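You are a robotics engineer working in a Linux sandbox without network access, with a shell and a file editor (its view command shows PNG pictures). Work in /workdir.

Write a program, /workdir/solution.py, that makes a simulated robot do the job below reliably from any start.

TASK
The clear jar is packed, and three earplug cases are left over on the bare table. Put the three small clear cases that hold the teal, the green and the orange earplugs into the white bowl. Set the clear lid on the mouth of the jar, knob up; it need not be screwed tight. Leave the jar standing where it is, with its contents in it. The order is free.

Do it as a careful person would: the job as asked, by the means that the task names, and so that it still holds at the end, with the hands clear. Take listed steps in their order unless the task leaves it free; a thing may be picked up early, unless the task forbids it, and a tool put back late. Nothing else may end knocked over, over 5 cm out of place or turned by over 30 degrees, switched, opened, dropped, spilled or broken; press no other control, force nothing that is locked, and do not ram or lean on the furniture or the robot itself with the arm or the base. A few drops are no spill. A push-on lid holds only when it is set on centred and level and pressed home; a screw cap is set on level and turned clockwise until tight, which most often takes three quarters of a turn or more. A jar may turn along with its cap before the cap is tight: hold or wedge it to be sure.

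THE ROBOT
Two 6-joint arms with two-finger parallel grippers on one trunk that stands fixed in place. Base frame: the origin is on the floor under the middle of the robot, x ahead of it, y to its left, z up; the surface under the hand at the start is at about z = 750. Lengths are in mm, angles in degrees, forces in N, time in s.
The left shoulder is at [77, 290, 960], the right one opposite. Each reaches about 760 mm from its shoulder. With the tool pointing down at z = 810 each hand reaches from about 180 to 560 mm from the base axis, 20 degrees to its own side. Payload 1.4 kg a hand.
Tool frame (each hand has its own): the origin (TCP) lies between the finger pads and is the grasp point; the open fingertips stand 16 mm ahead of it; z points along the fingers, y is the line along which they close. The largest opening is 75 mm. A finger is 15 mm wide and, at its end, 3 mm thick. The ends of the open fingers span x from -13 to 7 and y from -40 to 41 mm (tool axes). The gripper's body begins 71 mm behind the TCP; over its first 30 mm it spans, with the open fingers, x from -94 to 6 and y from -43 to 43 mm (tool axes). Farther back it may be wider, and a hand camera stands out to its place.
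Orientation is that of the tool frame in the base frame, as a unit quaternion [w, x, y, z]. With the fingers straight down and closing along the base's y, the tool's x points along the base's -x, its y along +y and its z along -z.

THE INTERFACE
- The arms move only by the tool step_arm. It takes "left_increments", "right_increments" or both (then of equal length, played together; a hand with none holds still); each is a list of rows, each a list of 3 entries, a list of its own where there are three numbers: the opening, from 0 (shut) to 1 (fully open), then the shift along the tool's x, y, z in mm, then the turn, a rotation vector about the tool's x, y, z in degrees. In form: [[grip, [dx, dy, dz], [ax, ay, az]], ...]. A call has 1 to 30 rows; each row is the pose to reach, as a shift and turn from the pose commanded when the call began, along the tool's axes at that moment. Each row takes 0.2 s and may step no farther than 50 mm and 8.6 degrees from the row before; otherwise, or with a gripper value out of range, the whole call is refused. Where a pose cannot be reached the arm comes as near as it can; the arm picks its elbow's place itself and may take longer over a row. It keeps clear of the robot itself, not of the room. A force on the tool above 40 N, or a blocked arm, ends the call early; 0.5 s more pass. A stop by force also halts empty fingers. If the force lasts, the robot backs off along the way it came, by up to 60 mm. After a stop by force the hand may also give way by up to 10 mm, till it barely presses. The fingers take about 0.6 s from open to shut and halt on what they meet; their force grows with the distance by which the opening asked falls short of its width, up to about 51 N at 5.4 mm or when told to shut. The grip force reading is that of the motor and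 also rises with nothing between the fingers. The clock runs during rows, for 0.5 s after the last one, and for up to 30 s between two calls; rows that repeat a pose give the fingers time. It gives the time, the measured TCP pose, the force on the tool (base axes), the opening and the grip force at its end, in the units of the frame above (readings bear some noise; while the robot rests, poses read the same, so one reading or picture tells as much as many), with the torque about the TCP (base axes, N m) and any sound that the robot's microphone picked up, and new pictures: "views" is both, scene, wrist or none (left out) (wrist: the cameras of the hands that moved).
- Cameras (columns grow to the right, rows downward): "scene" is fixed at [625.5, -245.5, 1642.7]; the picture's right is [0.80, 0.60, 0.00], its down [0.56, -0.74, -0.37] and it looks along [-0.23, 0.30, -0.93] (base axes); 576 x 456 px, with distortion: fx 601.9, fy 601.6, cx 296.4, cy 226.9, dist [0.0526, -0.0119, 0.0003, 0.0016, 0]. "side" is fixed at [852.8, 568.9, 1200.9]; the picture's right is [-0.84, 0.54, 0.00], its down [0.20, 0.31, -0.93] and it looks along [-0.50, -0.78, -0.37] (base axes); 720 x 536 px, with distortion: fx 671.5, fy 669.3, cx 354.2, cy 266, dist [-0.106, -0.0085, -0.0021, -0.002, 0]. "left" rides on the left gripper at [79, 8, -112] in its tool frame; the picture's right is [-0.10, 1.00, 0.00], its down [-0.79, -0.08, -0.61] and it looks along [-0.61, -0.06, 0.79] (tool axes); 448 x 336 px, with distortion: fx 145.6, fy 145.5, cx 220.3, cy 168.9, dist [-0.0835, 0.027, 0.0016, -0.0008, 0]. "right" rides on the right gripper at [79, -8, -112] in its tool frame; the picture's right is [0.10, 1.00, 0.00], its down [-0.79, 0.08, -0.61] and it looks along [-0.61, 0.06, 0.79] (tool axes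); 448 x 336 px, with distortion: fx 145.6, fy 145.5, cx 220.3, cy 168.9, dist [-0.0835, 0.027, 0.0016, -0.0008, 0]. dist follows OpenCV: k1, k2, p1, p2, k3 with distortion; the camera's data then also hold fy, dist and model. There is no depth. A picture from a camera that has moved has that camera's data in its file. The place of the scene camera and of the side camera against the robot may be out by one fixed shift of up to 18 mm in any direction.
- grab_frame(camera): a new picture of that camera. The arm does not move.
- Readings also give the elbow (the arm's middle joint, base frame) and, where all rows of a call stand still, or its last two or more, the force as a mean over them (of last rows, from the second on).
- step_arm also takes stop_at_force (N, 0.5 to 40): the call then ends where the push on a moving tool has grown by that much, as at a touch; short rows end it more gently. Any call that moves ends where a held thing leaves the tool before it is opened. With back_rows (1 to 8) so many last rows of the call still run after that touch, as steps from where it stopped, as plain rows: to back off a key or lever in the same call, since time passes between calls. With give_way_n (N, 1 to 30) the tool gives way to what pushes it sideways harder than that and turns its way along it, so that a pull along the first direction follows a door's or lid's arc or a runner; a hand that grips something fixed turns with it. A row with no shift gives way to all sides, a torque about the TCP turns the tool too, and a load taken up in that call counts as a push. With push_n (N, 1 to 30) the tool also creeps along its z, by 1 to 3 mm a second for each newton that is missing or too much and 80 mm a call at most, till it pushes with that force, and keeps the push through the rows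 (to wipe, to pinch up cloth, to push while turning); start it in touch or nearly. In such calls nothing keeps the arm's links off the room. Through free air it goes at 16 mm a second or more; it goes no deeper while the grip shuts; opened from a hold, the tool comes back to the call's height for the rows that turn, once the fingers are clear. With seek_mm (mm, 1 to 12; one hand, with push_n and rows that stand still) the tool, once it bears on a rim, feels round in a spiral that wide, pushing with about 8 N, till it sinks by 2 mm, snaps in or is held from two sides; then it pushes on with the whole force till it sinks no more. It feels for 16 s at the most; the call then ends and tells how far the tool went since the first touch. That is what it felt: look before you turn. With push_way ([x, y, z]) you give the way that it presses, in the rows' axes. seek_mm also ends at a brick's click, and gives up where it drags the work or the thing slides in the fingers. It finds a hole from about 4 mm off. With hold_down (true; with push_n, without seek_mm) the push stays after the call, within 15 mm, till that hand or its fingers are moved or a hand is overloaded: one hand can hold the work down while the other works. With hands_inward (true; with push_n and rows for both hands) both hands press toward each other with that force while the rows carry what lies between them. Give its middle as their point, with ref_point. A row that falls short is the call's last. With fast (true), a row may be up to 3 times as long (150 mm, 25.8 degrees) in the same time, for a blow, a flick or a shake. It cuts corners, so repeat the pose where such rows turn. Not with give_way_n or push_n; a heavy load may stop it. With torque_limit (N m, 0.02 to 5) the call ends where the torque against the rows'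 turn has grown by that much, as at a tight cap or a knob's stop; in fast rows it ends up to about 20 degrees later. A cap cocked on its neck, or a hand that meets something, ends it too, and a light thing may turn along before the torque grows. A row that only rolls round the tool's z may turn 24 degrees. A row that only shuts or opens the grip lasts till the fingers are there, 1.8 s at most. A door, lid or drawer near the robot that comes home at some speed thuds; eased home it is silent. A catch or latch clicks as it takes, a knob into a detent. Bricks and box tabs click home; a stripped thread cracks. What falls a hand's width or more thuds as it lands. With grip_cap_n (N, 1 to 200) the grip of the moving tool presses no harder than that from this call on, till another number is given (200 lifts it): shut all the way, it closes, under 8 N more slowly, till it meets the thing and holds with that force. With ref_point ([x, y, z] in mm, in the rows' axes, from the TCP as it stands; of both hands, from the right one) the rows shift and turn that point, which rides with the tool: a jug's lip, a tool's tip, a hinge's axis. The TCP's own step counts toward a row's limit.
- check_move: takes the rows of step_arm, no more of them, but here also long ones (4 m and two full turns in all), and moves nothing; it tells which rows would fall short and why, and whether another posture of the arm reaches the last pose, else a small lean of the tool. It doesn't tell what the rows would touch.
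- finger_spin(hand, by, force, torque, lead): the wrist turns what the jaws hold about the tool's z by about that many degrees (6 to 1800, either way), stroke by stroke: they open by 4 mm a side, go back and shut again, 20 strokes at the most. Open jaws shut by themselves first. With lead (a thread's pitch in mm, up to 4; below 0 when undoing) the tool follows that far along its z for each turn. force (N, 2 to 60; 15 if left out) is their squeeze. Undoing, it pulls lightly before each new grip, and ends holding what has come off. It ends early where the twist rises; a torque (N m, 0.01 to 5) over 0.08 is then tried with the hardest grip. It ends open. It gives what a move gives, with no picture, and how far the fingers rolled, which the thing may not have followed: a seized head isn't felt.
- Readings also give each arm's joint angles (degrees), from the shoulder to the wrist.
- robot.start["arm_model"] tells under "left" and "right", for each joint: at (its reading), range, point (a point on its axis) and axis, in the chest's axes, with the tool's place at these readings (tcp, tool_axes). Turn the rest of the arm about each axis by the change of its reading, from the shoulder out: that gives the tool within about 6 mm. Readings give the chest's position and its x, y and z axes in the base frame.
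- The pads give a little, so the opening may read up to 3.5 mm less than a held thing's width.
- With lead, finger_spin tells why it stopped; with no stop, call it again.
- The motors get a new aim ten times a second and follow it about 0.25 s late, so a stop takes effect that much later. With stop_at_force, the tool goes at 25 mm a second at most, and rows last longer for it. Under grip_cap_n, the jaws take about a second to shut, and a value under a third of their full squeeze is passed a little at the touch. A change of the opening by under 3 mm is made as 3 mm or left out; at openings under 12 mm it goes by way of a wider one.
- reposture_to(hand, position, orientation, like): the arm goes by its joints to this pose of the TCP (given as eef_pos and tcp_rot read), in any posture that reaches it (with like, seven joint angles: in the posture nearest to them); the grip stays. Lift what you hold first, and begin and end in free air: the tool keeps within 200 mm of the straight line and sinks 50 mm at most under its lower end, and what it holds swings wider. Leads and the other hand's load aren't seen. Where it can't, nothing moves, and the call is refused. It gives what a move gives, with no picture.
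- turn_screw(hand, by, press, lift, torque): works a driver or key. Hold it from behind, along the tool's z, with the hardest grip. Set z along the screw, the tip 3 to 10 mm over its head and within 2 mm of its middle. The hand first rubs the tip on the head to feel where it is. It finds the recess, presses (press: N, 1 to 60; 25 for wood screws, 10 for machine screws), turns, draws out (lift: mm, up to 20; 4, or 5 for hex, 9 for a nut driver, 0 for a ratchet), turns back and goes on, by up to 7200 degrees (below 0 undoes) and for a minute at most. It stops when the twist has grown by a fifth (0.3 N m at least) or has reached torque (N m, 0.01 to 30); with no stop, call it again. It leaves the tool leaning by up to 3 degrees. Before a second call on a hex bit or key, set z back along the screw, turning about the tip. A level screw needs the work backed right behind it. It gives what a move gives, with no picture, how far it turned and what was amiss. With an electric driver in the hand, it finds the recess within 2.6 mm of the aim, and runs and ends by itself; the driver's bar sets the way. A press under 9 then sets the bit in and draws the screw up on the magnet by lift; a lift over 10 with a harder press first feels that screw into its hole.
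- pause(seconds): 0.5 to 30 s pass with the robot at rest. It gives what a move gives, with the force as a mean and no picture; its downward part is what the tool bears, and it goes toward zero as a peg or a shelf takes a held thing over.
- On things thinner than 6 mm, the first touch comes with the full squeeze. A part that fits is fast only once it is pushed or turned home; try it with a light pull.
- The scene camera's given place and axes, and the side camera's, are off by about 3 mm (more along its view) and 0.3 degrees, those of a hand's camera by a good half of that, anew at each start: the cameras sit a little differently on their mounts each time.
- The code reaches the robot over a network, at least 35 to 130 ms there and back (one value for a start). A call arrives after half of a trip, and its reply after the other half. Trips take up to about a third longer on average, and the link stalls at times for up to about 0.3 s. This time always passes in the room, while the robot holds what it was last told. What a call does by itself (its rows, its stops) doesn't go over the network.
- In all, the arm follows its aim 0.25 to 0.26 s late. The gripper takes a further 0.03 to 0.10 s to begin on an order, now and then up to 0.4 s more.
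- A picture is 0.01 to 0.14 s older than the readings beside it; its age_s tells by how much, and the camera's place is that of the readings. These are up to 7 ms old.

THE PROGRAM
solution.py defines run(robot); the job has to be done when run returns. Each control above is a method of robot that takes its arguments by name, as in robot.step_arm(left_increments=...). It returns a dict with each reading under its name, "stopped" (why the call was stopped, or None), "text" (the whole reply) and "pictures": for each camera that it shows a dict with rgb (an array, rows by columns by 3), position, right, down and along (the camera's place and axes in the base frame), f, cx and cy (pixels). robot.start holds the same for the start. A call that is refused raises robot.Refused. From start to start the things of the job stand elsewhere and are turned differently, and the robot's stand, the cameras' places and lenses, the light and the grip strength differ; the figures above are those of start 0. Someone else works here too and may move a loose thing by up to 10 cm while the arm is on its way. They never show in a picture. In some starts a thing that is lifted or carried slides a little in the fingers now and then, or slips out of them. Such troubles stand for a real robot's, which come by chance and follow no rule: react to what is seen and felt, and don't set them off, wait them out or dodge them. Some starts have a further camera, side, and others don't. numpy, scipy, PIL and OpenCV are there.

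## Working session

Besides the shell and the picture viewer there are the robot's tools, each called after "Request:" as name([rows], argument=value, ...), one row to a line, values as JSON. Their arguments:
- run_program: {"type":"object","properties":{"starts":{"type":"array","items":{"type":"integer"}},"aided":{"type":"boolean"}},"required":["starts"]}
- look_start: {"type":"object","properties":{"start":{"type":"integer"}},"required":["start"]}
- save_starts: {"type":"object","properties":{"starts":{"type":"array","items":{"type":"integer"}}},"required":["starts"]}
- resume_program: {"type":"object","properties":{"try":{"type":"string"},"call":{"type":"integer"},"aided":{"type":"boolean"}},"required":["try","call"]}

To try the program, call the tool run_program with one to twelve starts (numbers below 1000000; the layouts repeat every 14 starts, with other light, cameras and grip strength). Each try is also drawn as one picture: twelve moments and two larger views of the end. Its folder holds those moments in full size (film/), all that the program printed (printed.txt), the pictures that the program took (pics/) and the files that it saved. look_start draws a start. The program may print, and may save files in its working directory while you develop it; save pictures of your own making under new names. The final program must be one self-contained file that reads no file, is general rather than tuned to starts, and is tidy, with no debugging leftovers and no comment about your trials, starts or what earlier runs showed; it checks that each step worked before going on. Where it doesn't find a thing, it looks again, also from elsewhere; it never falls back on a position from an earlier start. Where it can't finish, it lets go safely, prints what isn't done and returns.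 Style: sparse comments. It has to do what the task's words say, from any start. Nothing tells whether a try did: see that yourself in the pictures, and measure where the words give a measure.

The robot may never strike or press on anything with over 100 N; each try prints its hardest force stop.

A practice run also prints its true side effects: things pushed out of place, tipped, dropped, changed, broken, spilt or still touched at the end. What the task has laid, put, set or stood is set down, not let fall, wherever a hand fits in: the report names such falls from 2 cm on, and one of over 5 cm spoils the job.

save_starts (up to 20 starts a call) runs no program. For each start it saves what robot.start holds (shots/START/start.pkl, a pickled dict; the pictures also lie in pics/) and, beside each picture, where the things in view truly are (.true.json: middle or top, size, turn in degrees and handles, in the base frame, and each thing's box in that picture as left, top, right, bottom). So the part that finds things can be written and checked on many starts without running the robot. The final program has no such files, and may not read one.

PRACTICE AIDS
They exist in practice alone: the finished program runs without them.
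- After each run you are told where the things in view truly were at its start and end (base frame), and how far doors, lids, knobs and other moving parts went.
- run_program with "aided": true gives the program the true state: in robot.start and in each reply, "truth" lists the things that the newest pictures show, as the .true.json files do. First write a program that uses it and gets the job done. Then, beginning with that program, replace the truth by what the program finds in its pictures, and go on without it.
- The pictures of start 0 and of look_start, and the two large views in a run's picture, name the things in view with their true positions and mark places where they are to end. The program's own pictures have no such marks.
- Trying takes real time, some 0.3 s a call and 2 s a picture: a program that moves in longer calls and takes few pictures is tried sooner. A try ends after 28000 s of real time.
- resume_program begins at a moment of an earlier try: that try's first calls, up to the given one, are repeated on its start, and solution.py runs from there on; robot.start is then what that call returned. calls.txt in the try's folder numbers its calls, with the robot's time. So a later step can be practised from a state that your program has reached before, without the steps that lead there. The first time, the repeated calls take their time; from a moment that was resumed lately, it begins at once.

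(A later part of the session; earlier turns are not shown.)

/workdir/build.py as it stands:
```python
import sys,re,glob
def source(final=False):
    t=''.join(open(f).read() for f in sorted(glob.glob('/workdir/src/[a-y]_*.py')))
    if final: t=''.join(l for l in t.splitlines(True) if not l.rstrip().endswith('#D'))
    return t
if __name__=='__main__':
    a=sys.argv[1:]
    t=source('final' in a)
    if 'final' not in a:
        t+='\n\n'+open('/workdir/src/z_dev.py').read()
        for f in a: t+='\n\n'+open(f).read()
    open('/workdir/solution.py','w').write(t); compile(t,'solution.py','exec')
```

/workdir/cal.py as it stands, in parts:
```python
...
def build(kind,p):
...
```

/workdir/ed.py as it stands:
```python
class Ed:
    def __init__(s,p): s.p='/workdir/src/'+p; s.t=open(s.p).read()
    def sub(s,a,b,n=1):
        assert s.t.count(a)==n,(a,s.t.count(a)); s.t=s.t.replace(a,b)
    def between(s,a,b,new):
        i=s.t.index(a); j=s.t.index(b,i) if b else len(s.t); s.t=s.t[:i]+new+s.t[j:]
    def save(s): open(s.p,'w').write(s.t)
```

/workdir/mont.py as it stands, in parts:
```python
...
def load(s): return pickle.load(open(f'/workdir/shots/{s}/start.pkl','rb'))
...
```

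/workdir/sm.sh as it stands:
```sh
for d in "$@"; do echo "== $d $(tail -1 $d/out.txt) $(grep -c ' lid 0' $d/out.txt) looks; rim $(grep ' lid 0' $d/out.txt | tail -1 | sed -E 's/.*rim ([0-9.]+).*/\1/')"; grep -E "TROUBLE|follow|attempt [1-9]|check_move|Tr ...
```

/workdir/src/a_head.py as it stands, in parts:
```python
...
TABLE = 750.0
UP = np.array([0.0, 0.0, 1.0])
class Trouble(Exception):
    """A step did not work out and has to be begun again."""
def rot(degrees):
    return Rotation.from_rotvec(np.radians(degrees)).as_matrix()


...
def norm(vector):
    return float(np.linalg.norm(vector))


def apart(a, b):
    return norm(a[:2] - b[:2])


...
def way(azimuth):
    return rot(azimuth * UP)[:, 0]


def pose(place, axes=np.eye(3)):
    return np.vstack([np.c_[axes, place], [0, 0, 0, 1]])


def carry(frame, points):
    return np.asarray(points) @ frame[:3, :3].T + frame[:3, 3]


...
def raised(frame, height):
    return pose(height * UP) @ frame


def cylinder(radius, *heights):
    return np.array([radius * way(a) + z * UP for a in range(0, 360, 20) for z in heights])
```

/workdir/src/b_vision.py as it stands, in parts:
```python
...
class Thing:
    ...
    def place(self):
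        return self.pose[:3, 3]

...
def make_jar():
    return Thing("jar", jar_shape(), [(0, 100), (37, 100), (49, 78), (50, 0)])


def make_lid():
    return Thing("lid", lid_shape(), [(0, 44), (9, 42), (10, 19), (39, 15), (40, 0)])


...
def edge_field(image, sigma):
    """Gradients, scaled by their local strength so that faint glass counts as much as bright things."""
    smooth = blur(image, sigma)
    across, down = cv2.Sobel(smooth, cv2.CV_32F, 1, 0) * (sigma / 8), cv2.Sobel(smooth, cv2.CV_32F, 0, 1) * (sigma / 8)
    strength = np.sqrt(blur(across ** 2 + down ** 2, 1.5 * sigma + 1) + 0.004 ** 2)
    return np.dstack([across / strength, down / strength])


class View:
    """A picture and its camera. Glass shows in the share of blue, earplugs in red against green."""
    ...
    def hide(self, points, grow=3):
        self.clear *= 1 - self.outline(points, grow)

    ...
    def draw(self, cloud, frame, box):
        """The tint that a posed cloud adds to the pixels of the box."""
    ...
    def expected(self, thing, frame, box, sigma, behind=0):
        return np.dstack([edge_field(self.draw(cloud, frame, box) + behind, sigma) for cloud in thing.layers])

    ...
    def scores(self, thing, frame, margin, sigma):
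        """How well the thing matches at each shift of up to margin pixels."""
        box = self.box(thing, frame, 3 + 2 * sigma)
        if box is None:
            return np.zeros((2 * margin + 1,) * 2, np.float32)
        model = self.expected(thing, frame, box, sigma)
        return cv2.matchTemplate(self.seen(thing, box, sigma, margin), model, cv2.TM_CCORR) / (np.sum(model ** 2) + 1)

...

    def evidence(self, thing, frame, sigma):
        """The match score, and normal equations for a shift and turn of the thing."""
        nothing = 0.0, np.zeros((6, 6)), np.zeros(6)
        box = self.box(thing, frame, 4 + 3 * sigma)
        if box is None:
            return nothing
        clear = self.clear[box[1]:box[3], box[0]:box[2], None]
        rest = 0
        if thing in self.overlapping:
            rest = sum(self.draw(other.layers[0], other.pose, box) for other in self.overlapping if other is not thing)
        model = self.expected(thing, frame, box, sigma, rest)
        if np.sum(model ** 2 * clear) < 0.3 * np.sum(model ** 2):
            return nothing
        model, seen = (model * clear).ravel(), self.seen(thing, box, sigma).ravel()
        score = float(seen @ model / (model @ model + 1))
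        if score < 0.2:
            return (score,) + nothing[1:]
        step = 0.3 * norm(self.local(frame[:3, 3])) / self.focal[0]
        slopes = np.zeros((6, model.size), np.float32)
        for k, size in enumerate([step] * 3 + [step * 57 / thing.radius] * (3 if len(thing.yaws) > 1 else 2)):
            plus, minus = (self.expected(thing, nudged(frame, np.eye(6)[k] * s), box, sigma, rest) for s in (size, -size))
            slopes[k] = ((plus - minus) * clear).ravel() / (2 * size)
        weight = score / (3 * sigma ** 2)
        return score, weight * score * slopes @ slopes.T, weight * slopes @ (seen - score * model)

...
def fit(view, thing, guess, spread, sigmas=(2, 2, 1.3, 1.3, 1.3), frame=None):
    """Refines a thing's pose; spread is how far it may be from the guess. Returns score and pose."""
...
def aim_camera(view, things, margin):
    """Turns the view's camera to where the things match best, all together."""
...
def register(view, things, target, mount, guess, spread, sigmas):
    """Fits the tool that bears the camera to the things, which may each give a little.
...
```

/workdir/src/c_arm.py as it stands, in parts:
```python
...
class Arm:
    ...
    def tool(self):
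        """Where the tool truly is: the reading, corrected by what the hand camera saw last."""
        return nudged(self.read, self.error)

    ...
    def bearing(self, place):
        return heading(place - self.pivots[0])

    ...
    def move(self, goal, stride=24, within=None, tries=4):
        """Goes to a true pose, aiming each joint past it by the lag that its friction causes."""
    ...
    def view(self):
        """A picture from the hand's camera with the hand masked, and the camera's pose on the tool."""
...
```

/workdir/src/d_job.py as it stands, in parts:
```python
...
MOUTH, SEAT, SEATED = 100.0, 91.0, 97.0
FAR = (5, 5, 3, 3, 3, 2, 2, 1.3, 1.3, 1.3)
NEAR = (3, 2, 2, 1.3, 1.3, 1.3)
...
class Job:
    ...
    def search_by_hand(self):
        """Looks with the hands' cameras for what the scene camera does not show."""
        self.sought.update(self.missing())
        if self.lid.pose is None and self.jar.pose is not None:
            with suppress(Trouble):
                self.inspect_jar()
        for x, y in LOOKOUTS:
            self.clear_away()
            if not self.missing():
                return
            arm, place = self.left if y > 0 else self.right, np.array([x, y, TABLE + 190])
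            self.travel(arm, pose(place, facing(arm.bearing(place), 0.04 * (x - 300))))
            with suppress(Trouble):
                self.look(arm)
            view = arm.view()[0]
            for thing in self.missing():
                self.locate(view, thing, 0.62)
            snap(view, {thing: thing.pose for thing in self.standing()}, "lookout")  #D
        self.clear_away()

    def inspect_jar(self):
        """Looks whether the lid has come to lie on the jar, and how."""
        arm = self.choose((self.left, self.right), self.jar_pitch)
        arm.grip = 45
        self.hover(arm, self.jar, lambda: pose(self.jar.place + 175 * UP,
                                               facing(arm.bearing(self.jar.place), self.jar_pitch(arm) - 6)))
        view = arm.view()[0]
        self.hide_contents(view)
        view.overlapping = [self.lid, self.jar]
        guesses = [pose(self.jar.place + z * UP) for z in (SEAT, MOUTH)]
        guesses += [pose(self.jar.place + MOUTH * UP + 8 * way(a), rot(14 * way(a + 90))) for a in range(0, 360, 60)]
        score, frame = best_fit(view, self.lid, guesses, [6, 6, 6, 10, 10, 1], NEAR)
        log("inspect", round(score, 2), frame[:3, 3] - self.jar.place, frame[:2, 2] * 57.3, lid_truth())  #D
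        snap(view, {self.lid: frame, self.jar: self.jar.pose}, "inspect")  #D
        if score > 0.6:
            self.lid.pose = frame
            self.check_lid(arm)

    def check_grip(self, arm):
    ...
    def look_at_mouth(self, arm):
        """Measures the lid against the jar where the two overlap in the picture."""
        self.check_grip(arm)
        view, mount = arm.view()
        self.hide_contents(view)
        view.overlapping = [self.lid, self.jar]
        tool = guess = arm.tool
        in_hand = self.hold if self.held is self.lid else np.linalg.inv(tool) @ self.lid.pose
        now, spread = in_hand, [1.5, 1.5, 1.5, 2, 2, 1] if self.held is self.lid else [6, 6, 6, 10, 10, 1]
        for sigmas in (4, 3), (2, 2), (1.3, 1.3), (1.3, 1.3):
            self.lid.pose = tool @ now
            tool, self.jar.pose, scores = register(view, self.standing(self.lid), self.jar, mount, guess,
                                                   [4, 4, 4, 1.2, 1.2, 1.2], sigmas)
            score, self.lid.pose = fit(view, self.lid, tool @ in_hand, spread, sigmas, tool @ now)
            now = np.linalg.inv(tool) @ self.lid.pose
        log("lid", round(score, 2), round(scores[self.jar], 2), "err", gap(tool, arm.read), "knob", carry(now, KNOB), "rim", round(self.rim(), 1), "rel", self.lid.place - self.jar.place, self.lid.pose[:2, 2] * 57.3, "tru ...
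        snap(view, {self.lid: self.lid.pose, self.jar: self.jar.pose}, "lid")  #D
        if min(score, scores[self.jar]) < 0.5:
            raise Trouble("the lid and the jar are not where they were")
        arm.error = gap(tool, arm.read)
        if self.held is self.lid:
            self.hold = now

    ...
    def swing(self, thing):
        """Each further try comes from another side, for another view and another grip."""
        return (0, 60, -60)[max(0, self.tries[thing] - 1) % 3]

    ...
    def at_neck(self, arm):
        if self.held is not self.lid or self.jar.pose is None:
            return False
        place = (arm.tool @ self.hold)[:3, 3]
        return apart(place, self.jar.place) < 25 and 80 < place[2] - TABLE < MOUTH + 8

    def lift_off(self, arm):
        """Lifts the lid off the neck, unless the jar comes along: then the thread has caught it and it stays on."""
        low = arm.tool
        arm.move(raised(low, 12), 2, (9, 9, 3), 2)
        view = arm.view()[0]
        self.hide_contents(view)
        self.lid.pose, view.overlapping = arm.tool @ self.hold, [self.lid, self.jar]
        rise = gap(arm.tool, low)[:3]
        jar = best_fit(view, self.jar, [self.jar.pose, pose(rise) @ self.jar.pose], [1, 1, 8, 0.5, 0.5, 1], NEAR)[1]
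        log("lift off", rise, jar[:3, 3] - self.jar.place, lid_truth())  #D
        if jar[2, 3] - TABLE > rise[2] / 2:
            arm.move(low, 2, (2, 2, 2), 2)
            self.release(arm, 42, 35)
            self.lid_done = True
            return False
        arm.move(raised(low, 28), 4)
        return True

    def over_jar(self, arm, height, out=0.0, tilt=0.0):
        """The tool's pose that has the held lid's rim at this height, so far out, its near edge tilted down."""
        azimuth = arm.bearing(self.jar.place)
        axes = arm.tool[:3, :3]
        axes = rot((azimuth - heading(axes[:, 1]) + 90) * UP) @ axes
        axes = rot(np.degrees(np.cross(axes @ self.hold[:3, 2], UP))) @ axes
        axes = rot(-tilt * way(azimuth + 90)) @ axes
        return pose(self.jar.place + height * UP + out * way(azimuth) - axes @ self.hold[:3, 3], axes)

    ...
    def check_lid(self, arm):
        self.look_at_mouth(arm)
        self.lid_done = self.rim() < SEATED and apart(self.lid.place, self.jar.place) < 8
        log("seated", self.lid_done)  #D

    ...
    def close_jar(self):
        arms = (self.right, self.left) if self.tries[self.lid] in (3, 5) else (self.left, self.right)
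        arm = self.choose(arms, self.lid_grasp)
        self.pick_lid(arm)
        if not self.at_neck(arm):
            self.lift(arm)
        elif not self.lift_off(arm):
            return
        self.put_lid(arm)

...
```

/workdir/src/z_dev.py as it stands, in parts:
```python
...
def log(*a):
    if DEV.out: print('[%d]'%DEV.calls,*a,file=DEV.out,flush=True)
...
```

```bash
cd /workdir; show(){ echo "=== $1"; grep -E "$2" runs/010_start$1/out.txt | sed -E "s/\[\('earpl.*\('jar l'/.. ('jar l'/; s/ err \[[^]]*\] knob \[[^]]*\]//" | cut -c1-190 | tail -$3; }
P="INJECT|TROUBLE|inspect|seated|lift off|dropped|locate (lid|jar)|\] lid "
show 15 "$P" 16; show 17 "$P|survey jar" 20; show 19 "$P" 12; show 6 "$P|follow jar 0.[6-9]" 26 | head -18;  show 106 "INJECT|TROUBLE|inspect|seated|lift off|dropped|locate (lid|jar)" 12; show 12 "INJECT|TROUBLE|inspect|seated|lift off|dropped" 7
```

```text
=== 15
[146] TROUBLE the lid does not look as expected
[152] locate lid 0.94  [419.   76.4 750. ] vs true [9.  6.4]
[178] lid 0.73 0.81 rim 123.5 rel [ -7.1   3.1 118.5] [-6.4  4.2] true [ -7.   5. 118.] tilt 8
[178] INJECT ('drop', 'lid', 1)
[181] dropped .. ('jar l', [456, 41, 769], 141, None), ('knobb', [578, 25, 800], 0, None)]
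[181] TROUBLE injected drop
[187] locate lid 0.52  [470.8  36.8 750. ] vs true [14.8 -4.2]
[192] inspect 0.68 [-1.6  1.9 91. ] [ -5.6 -15.9] [-122.   16.   -3.] tilt 141
[193] lid 0.69 0.75 rim 104.8 rel [-2.   3.1 92.8] [ -5.4 -17.3] true [-122.   16.   -3.] tilt 141
[193] seated False
[202] lid 0.47 0.48 rim 99.1 rel [-3.2 -8.  89.6] [ -2.8 -14. ] true [-122.   16.   -3.] tilt 141
[202] TROUBLE the lid and the jar are not where they were
[214] lid 0.7 0.77 rim 86.2 rel [ 9.  -8.8 74.8] [ -7.1 -15.7] true [-122.   16.   -3.] tilt 141
[214] TROUBLE the lid cannot be reached
[219] TROUBLE the lid cannot be reached
[221] TROUBLE the lid cannot be reached
=== 17
[5] locate lid 1.01  [409.6 130.1 750. ] vs true [-0.4 10.1]
[6] INJECT ('shift', 'case', (25, 15))
[31] INJECT ('drop', 'case', 'over')
[34] dropped .. ('jar l', [410, 120, 772], 0, None), ('knobb', [542, 69, 800], 0, None)]
[34] TROUBLE injected drop
[39] survey jar 0.85 [542.   78.5 750. ] vs true [-0.   9.5]
[97] survey jar 0.85 [542.   78.4 750. ] vs true [0.  9.4]
[155] survey jar 0.86 [542.   78.4 750. ] vs true [-0.   9.4]
[182] lid 0.72 0.8 rim 121.9 rel [ -5.9   2.3 117.6] [-5.8  2.8] true [ -7.   5. 118.] tilt 6
[185] lid 0.69 0.78 rim 116.6 rel [ -3.2   2.9 110.5] [-8.   4.8] true [ -6.   6. 112.] tilt 8
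[185] INJECT ('drop', 'lid', 2)
[188] dropped .. ('jar l', [534, 75, 868], 19, None), ('knobb', [542, 69, 800], 0, None)]
[188] TROUBLE injected drop
[205] survey jar -0.06 [543.3  76.5 750. ] vs true [26.3 97.5]
[205] locate jar 0.36  [503.6  -6.3 750. ] vs true [-13.4  14.7]
[205] locate lid 0.71  [450.   30.9 750. ] vs true [2.  5.9]
[209] locate jar 0.25  [ 834.8 -171.   750. ] vs true [ 317.8 -150. ]
[215] locate jar 0.29  [494.2 260.  750. ] vs true [-22.8 281. ]
[221] locate jar 0.22  [683.8 257.9 750. ] vs true [166.8 278.9]
[227] locate jar 0.35  [666.3  91.7 750. ] vs true [149.3 112.7]
=== 19
[5] locate jar 0.72  [524.6  32.7 750. ] vs true [-4.4  2.7]
[5] locate lid 0.84  [356.2  72.2 750. ] vs true [-3.8  2.2]
[5] INJECT ('hide', 'case')
[5] INJECT ('hide', 'lid')
[10] inspect 0.87 [-0.3 -1.8 81.6] [ 8.7 -0.6] [-169.   40.    0.] tilt 0
[11] lid 0.87 0.87 rim 85.9 rel [ 0.4 -2.3 80.5] [ 8.1 -0.1] true [-169.   40.    0.] tilt 0
[11] seated True
[37] INJECT ('shift', 'bowl', (-30, 20))
[41] TROUBLE the bowl does not look as expected
=== 6
[5] locate jar 0.82  [561.4  31.4 750. ] vs true [-4.6 -7.6]
[5] locate lid 1.0  [405.8 111.8 750. ] vs true [-4.2 -8.2]
[6] INJECT ('shift', 'case', (-60, 70))
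[129] INJECT ('shift', 'jar', (60, 50))
[131] TROUBLE the left arm cannot reach there
[145] locate jar 0.82  [561.4  31.4 750. ] vs true [-4.6 -7.6]
[145] locate lid 1.0  [408.4 111.  750. ] vs true [-4.6 -8. ]
[170] lid 0.8 0.87 rim 122.2 rel [ -4.2   2.9 116.8] [-7.3  3.7] true [ -6.   5. 117.] tilt 7
[172] lid 0.78 0.86 rim 120.9 rel [ -4.8   3.1 115.3] [-7.5  4.2] true [ -7.   6. 116.] tilt 8
[174] lid 0.79 0.85 rim 105.5 rel [ -4.7   4.5 100.3] [-6.4  4.7] true [ -6.   6. 101.] tilt 8
[174] INJECT ('trouble', 'lid', 3)
[174] TROUBLE injected
[177] lift off [ 0.   1.  10.9] [1.3 0.5 1. ] [ -7.   6. 110.] tilt 8
[193] locate lid 1.01  [424.   15.1 750. ] vs true [-4.  -6.9]
[222] lid 0.29 0.35 rim 125.7 rel [-10.6  -5.3 119.5] [-7.3 -5.7] true [-13.  -7. 117.] tilt 8
[222] TROUBLE the lid and the jar are not where they were
[237] locate lid 1.01  [421.3   2.7 750. ] vs true [-4.7 -7.3]
=== 106
[21] locate jar 0.17  [603.1 279.5 750. ] vs true [ 24.1 129.5]
[27] locate jar 0.64  [566.4 152.7 750. ] vs true [-12.6   2.7]
[47] INJECT ('drop', 'case', 'low')
[50] dropped .. ('jar l', [410, 170, 772], 0, None), ('knobb', [579, 150, 800], 0, None)]
[50] TROUBLE injected drop
[184] INJECT ('drop', 'lid', 'over')
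[187] dropped .. ('jar l', [580, 144, 866], 14, None), ('knobb', [579, 150, 800], 0, None)]
[187] TROUBLE injected drop
[192] locate lid 0.29  [736.  88. 750.] vs true [156. -56.]
[197] inspect 0.79 [-2.9  1.1 93.8] [-3.7 -4.8] [ 1. -6. 94.] tilt 14
[198] seated False
[220] lift off [-3.7  0.4  9.4] [-6.6 -3.2  7.9] [ 1.  0. 91.] tilt 1
=== 12
[133] INJECT ('shift', 'jar', (-20, 25))
[146] INJECT ('drop', 'lid', 3)
[149] dropped .. ('jar l', [571, 84, 866], 14, None), ('knobb', [576, 81, 800], 0, None)]
[149] TROUBLE injected drop
[152] lift off [-0.1  0.9 10.6] [-0.4  0.1 -0.9] [ -4.   3. 104.] tilt 13
[208] lift off [ 0.1  0.5 14.5] [0.4 0.3 0.7] [  6.  -2. 113.] tilt 7
[228] seated True
```

```bash
cd /workdir; sed -n '/INJECT (.drop., .lid., 2/,/survey jar/p' runs/010_start17/out.txt | sed -E "s/\[\('earpl.*\('jar l'/.. ('jar l'/; s/ change .*//" | cut -c1-200; echo; grep -E "^\[(21[5-9]|22[0-2])\] (look|hold|lid|  move)" runs/010_start6/out.txt | sed -E "s/ change .*//" | cut -c1-200; ls runs/010_start17/pics | tail -32 | grep png | tr '\n' ' '; ls runs/010_start6 | grep o_2[12]
```

```text
[185] INJECT ('drop', 'lid', 2)
[186]   grip 21.0 21.2 0.1
[187]   grip 0 16.1 26.7
[188] dropped .. ('jar l', [534, 75, 868], 19, None), ('knobb', [542, 69, 800], 0, None)]
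[188] TROUBLE injected drop
[189] trouble .. ('jar l', [534, 75, 868], 19, None), ('knobb', [542, 69, 800], 0, None)]
[191]   move left goal [436.5  30.9 898.4] off [ 3.3  0.9  3.4  0.  -0.6  0.4]
[192]   move left goal [436.5  30.9 834.2] off [ 0.3 -2.1  3.8 -0.2 -0.4 -0.2]
[193] hold -0.11 [0. 0. 0. 0. 0. 0.] 15.2
[193] look None err [  5.2  13.5 -11.6   2.9   2.1   1. ] moved None {'bow0': 0.78, 'jar1': -0.13}
[193] follow jar 0.37 [ 95.9 -62.6   0. ]
[194]   move left goal [436.5  30.9 794.2] off [ 2.8 -1.4  4.4 -0.5 -0.8  0.2]
[195]   move left goal [436.5  30.9 794.2] off [ 2.6 -1.9  4.1 -0.8 -0.7  0.1]
[197] before release .. ('jar l', [454, 12, 785], 106, None), ('knobb', [517, -21, 812], 42, None)]
[198]   grip 29.5 29.4 0.1
[199] released .. ('jar l', [452, 10, 786], 107, None), ('knobb', [517, -21, 812], 41, None)]
[200]   move left goal [440.   28.6 849.6] off [ 0.5  0.3  0.5 -0.   0.   0.1]
[201]   move left goal [440.5  28.9 910.1] off [ 0.4 -0.1 -0.4 -0.  -0.1  0. ]
[204]   move left goal [230. 380. 980.] off [-0.2 -0.5  0.6 -0.1 -0.3 -0. ]
[205] survey bowl 0.97 [ 560.5 -117.1  750. ] vs true [-0.5 11.9]
[205] survey jar -0.06 [543.3  76.5 750. ] vs true [26.3 97.5]

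[216] hold 0.55 [ 1.6 -0.4  0.6 -0.6  1.9  0. ] 16.3
[218]   move right goal [431.4  15.9 923.1] off [ 0.3 -1.4 -0.6 -0.   0.1  0.1]
[219]   move right goal [562.   31.1 923.1] off [-0.5 -0.3 -7.2 -0.3  0.6 -0.4]
[220] hold 0.34 [-5.  -0.4  2.   8.1 -0.4 -0. ] 16.3
[220] look jar err [  0.8 -25.2 -19.9  -5.8   2.8   1.2] moved [ 3.  -7.9  0. ] {'bow0': 0.0, 'jar1': 0.71}
[221]   move right goal [555.4  17.1 912.6] off [-1.  -0.7 -3.2 -0.6  0.4  0.1]
[222] lid 0.29 0.35 err [  0.8 -25.2 -19.9  -5.8   2.8   1.2] knob [5.6 2.1 1.6] rim 125.7 rel [-10.6  -5.3 119.5] [-7.3 -5.7] true [-13.  -7. 117.] tilt 8
213_left.png 216_left.png 219_scene.png 220_scene.png 224_left.png 228_scene.png 230_scene.png 236_scene.png 239_right.png 240_right.png 246_right.png 247_right.png 253_left.png 254_left.png 259_left.png 260_left.png o_216_hold.png
o_220_hold.png
o_220_look.png
o_222_lid.png
o_227_hold.png
o_227_look.png
```

```bash
cd /workdir; python - <<'E'
import cv2,numpy as np
def c(f):
    a=cv2.imread(f); return np.vstack([a[30:250,110:330],a[30:250,448+110:448+330]])
cv2.imwrite('v/tmp.png',cv2.resize(np.hstack([c('runs/010_start6/o_216_hold.png'),c('runs/010_start6/o_222_lid.png'),c('runs/010_start19/o_010_inspect.png'),c('runs/010_start106/o_197_inspect.png')]),None,fx=1.6,fy=1.6,interpolation=cv2.INTER_CUBIC))
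E
grep -E "^\[(19[4-9]|20[0-9]|21[0-6])\] (look|hold|gripped|lifted)" runs/010_start6/out.txt | sed -E "s/\[\('earpl.*\('jar l'/.. ('jar l'/" | cut -c1-200
```

```text
[199] look lid err [  0.9 -27.3 -10.6  -5.2   1.4   0.8] moved [0.8 1.3 0. ] {'bow0': 0.97, 'jar1': 0.18, 'lid2': 0.69}
[203] look lid err [  0.5 -28.   -8.6  -5.5   1.9   0.7] moved [ 1.7 -1.8  0. ] {'bow0': 0.84, 'jar1': 0.07, 'lid2': 0.64}
[206] look lid err [  1.2 -26.2  -8.7  -5.1   2.5   1.2] moved [4.4 0.  0. ] {'bow0': 0.7, 'jar1': -0.05, 'lid2': 0.65}
[213] gripped .. ('jar l', [433, 24, 772], 0, None), ('knobb', [566, 39, 800], 0, None)]
[215] lifted .. ('jar l', [429, 24, 804], 2, None), ('knobb', [566, 39, 800], 0, None)]
[216] hold 0.55 [ 1.6 -0.4  0.6 -0.6  1.9  0. ] 16.3
```

View /workdir/v/tmp.png

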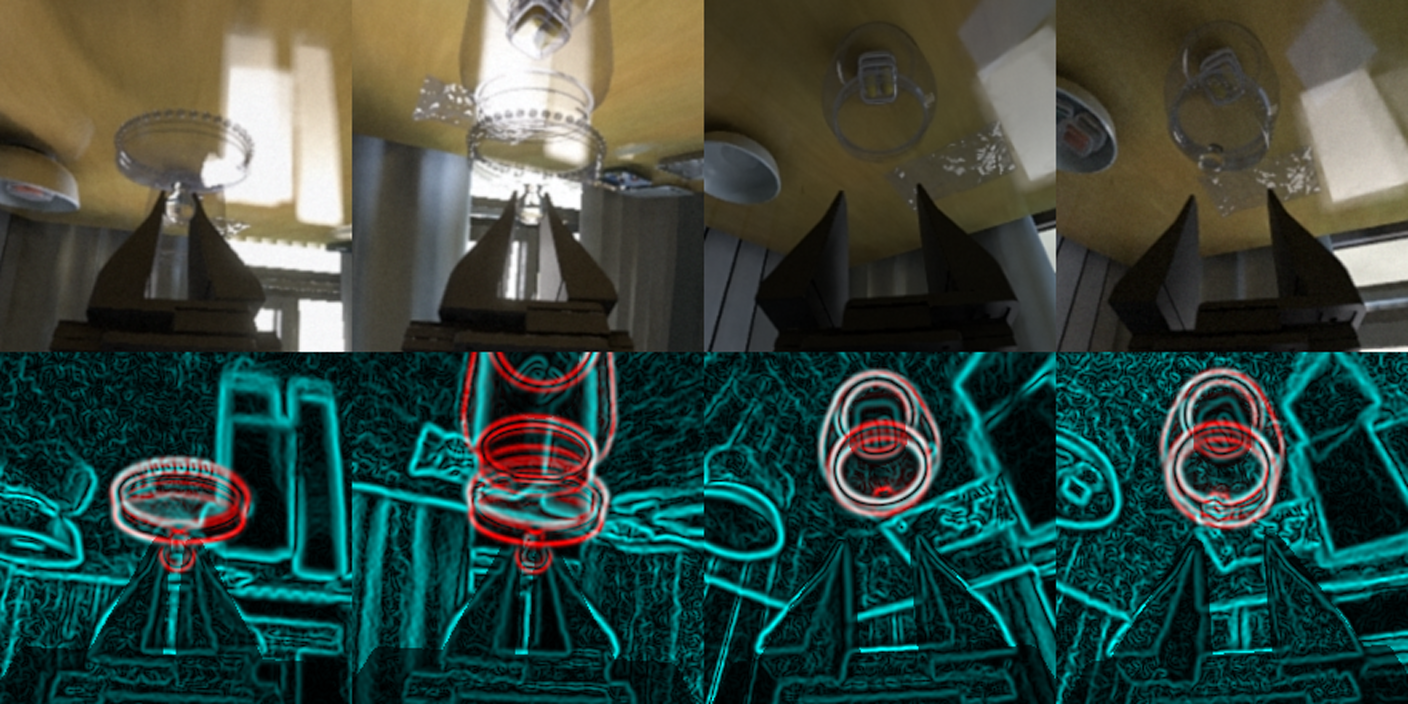

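```bash
cd /workdir; python - <<'E'
from ed import Ed
e=Ed('b_vision.py')
e.sub('''    def evidence(self''','''    def gain(self, thing, frame, other):
        """How much better the picture is explained with the thing in front of the other than without it."""
        box = self.box(thing, frame, 6)
        if box is None:
            return 0.0
        behind, clear = self.draw(other.layers[0], other.pose, box), self.clear[box[1]:box[3], box[0]:box[2], None]
        seen = self.seen(thing, box, 1.3).ravel()
        both, alone = ((field * clear).ravel() for field in (self.expected(thing, frame, box, 1.3, behind), edge_field(behind, 1.3)))
        return float(seen @ (both / (norm(both) + 1) - alone / (norm(alone) + 1))) / (norm(seen) + 1)

    def evidence(self''')
e.save()
E
cat > t7.py <<'E'
import json,glob,re,sys,numpy as np,cv2
import build
exec(build.source()); log=lambda *a:None
def pic(f):
    d=json.load(open(f[:-3]+'json')); d['rgb']=cv2.imread(f)[...,::-1]; d.setdefault('f',d.get('fx')); return d
def test(run,ov,jar_xy):
    o=cv2.imread(f'runs/{run}/{ov}')[:,:448]
    f=min(glob.glob(f'runs/{run}/pics/*left.png'),key=lambda f:np.abs(cv2.imread(f).astype(int)-o).mean())
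    v=View(pic(f)); jar,lid=make_jar(),make_lid(); jar.pose=pose([*jar_xy,TABLE])
    cam=v.pose.copy(); aim_camera(v,[jar],30); v.hide(carry(jar.pose,cylinder(23,1,39)),2)
    _,jar.pose,s=register(v,[jar],jar,np.eye(4),cam,[15,15,15,4,4,4],FAR)
    v.overlapping=[lid,jar]
    G=[pose(jar.place+z*UP) for z in (SEAT,MOUTH)]+[pose(jar.place+MOUTH*UP+8*way(a),rot(14*way(a+90))) for a in range(0,360,60)]
    R=[fit(v,lid,g,[6,6,3,10,10,1],NEAR) for g in G]
    a=max(R,key=lambda r:r[0]); b=max(R,key=lambda r:v.gain(lid,r[1],jar))
    print(run,ov,round(s[jar],2),*[(round(r[0],2),round(v.gain(lid,r[1],jar),3),r[1][:3,3]-jar.place,r[1][:2,2]*57.3) for r in (a,b)])
test('010_start15','o_192_inspect.png',(578,25)); test('010_start19','o_010_inspect.png',(529,30)); test('010_start106','o_197_inspect.png',(579,150))
test('009_start107','o_147_lid.png',(531,143)); test('008_start7','o_152_lid.png',(584,85)); test('008_start12','o_145_lid.png',(577,80)); test('008_start0','o_158_lid.png',(635,46))
E
python t7.py
```

```text
010_start15 o_192_inspect.png 0.85 (0.68, -0.086, array([-0.23493308,  3.56370093, 91.15337367]), array([ -5.24567371, -14.22629043])) (0.68, -0.086, array([-0.23493308,  3.56370093, 91.15337367]), array([ -5.24567371, -14.22629043]))
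010_start19 o_010_inspect.png 0.92 (0.87, -0.024, array([-2.63706948e-01, -9.82476539e-03,  8.42536079e+01]), array([10.87779826, -0.67124214])) (0.87, -0.024, array([-2.63706948e-01, -9.82476539e-03,  8.42536079e+01]), array([10.87779826, -0.67124214]))
010_start106 o_197_inspect.png 0.7 (0.77, 0.151, array([-0.60225617,  0.62016726, 91.18234894]), array([-2.64301485, -4.95036037])) (0.77, 0.151, array([-0.60225617,  0.62016726, 91.18234894]), array([-2.64301485, -4.95036037]))
009_start107 o_147_lid.png 0.75 (0.76, 0.1, array([-1.13094652,  0.75212623, 89.86722326]), array([ 1.6658426 , -2.08486486])) (0.76, 0.1, array([-1.13094652,  0.75212623, 89.86722326]), array([ 1.6658426 , -2.08486486]))
008_start7 o_152_lid.png 0.7 (0.72, 0.135, array([ 2.25322343, -1.53413713, 84.84931034]), array([-3.99917117,  2.15185178])) (0.72, 0.135, array([ 2.25322343, -1.53413713, 84.84931034]), array([-3.99917117,  2.15185178]))
008_start12 o_145_lid.png 0.72 (0.78, 0.149, array([ 1.56264585, -1.3062451 , 84.88708434]), array([-3.64794619,  1.21588976])) (0.78, 0.149, array([ 1.56264585, -1.3062451 , 84.88708434]), array([-3.64794619,  1.21588976]))
008_start0 o_158_lid.png 0.67 (0.78, 0.249, array([ 1.96835930e-01, -1.68471274e-02,  8.76172614e+01]), array([ 0.79252942, -1.01590393])) (0.78, 0.249, array([ 1.96835930e-01, -1.68471274e-02,  8.76172614e+01]), array([ 0.79252942, -1.01590393]))
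```

```bash
cd /workdir; python - <<'E'
from ed import Ed
e=Ed('d_job.py')
e.sub('''        if self.lid.pose is None and self.jar.pose is not None:
''','''        if self.lid.pose is None and self.jar.pose is not None and self.tries[self.lid]:
''')
e.sub("[6, 6, 6, 10, 10, 1], NEAR)\n","[6, 6, 3, 10, 10, 1], NEAR)\n")
e.sub('''        if score > 0.6:
            self.lid.pose = frame
            self.check_lid(arm)
''','''        if score > 0.5 and view.gain(self.lid, frame, self.jar) > 0.04:
            self.lid.pose = frame
''')
e.sub('''log("inspect", round(score, 2),''','''log("inspect", round(score, 2), round(view.gain(self.lid, frame, self.jar), 2),''')
e.sub('''        if min(score, scores[self.jar]) < 0.5:
            raise Trouble("the lid and the jar are not where they were")
''','''        if self.held is None: log("gain", view.gain(self.lid, self.lid.pose, self.jar))  #D
        if min(score, scores[self.jar]) < 0.45 or self.held is None and view.gain(self.lid, self.lid.pose, self.jar) < 0.03:
            self.lid.pose = None
            raise Trouble("the lid and the jar do not look as expected")
''')
e.sub('''        return apart(place, self.jar.place) < 25 and 80 < place[2] - TABLE < MOUTH + 8
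''','''        return apart(place, self.jar.place) < 45 and 70 < place[2] - TABLE < MOUTH + 30
''')
e.sub('''        arm.move(raised(low, 28), 4)
''','''        arm.move(raised(low, np.clip(TABLE + MOUTH + 47 - self.lid.place[2], 25, 45)), 4)
''')
e.sub("return (0, 60, -60)[","return (0, -60, 60)[")
e.sub("if self.tries[self.lid] in (3, 5) else","if self.tries[self.lid] == 5 else")
e.sub('''        azimuth = arm.bearing(self.jar.place)
        axes = arm.tool[:3, :3]
''','''        azimuth = arm.bearing(self.jar.place) + self.swing(self.lid) / 4
        axes = arm.tool[:3, :3]
''')
e.save()
E
python build.py final && python build.py; sed -i 's/grep -E "TROUBLE|follow|/grep -E "TROUBLE|follow [a-z ]* (0.[6-9]|1.)|/' sm.sh
```

```text
(no output)
```

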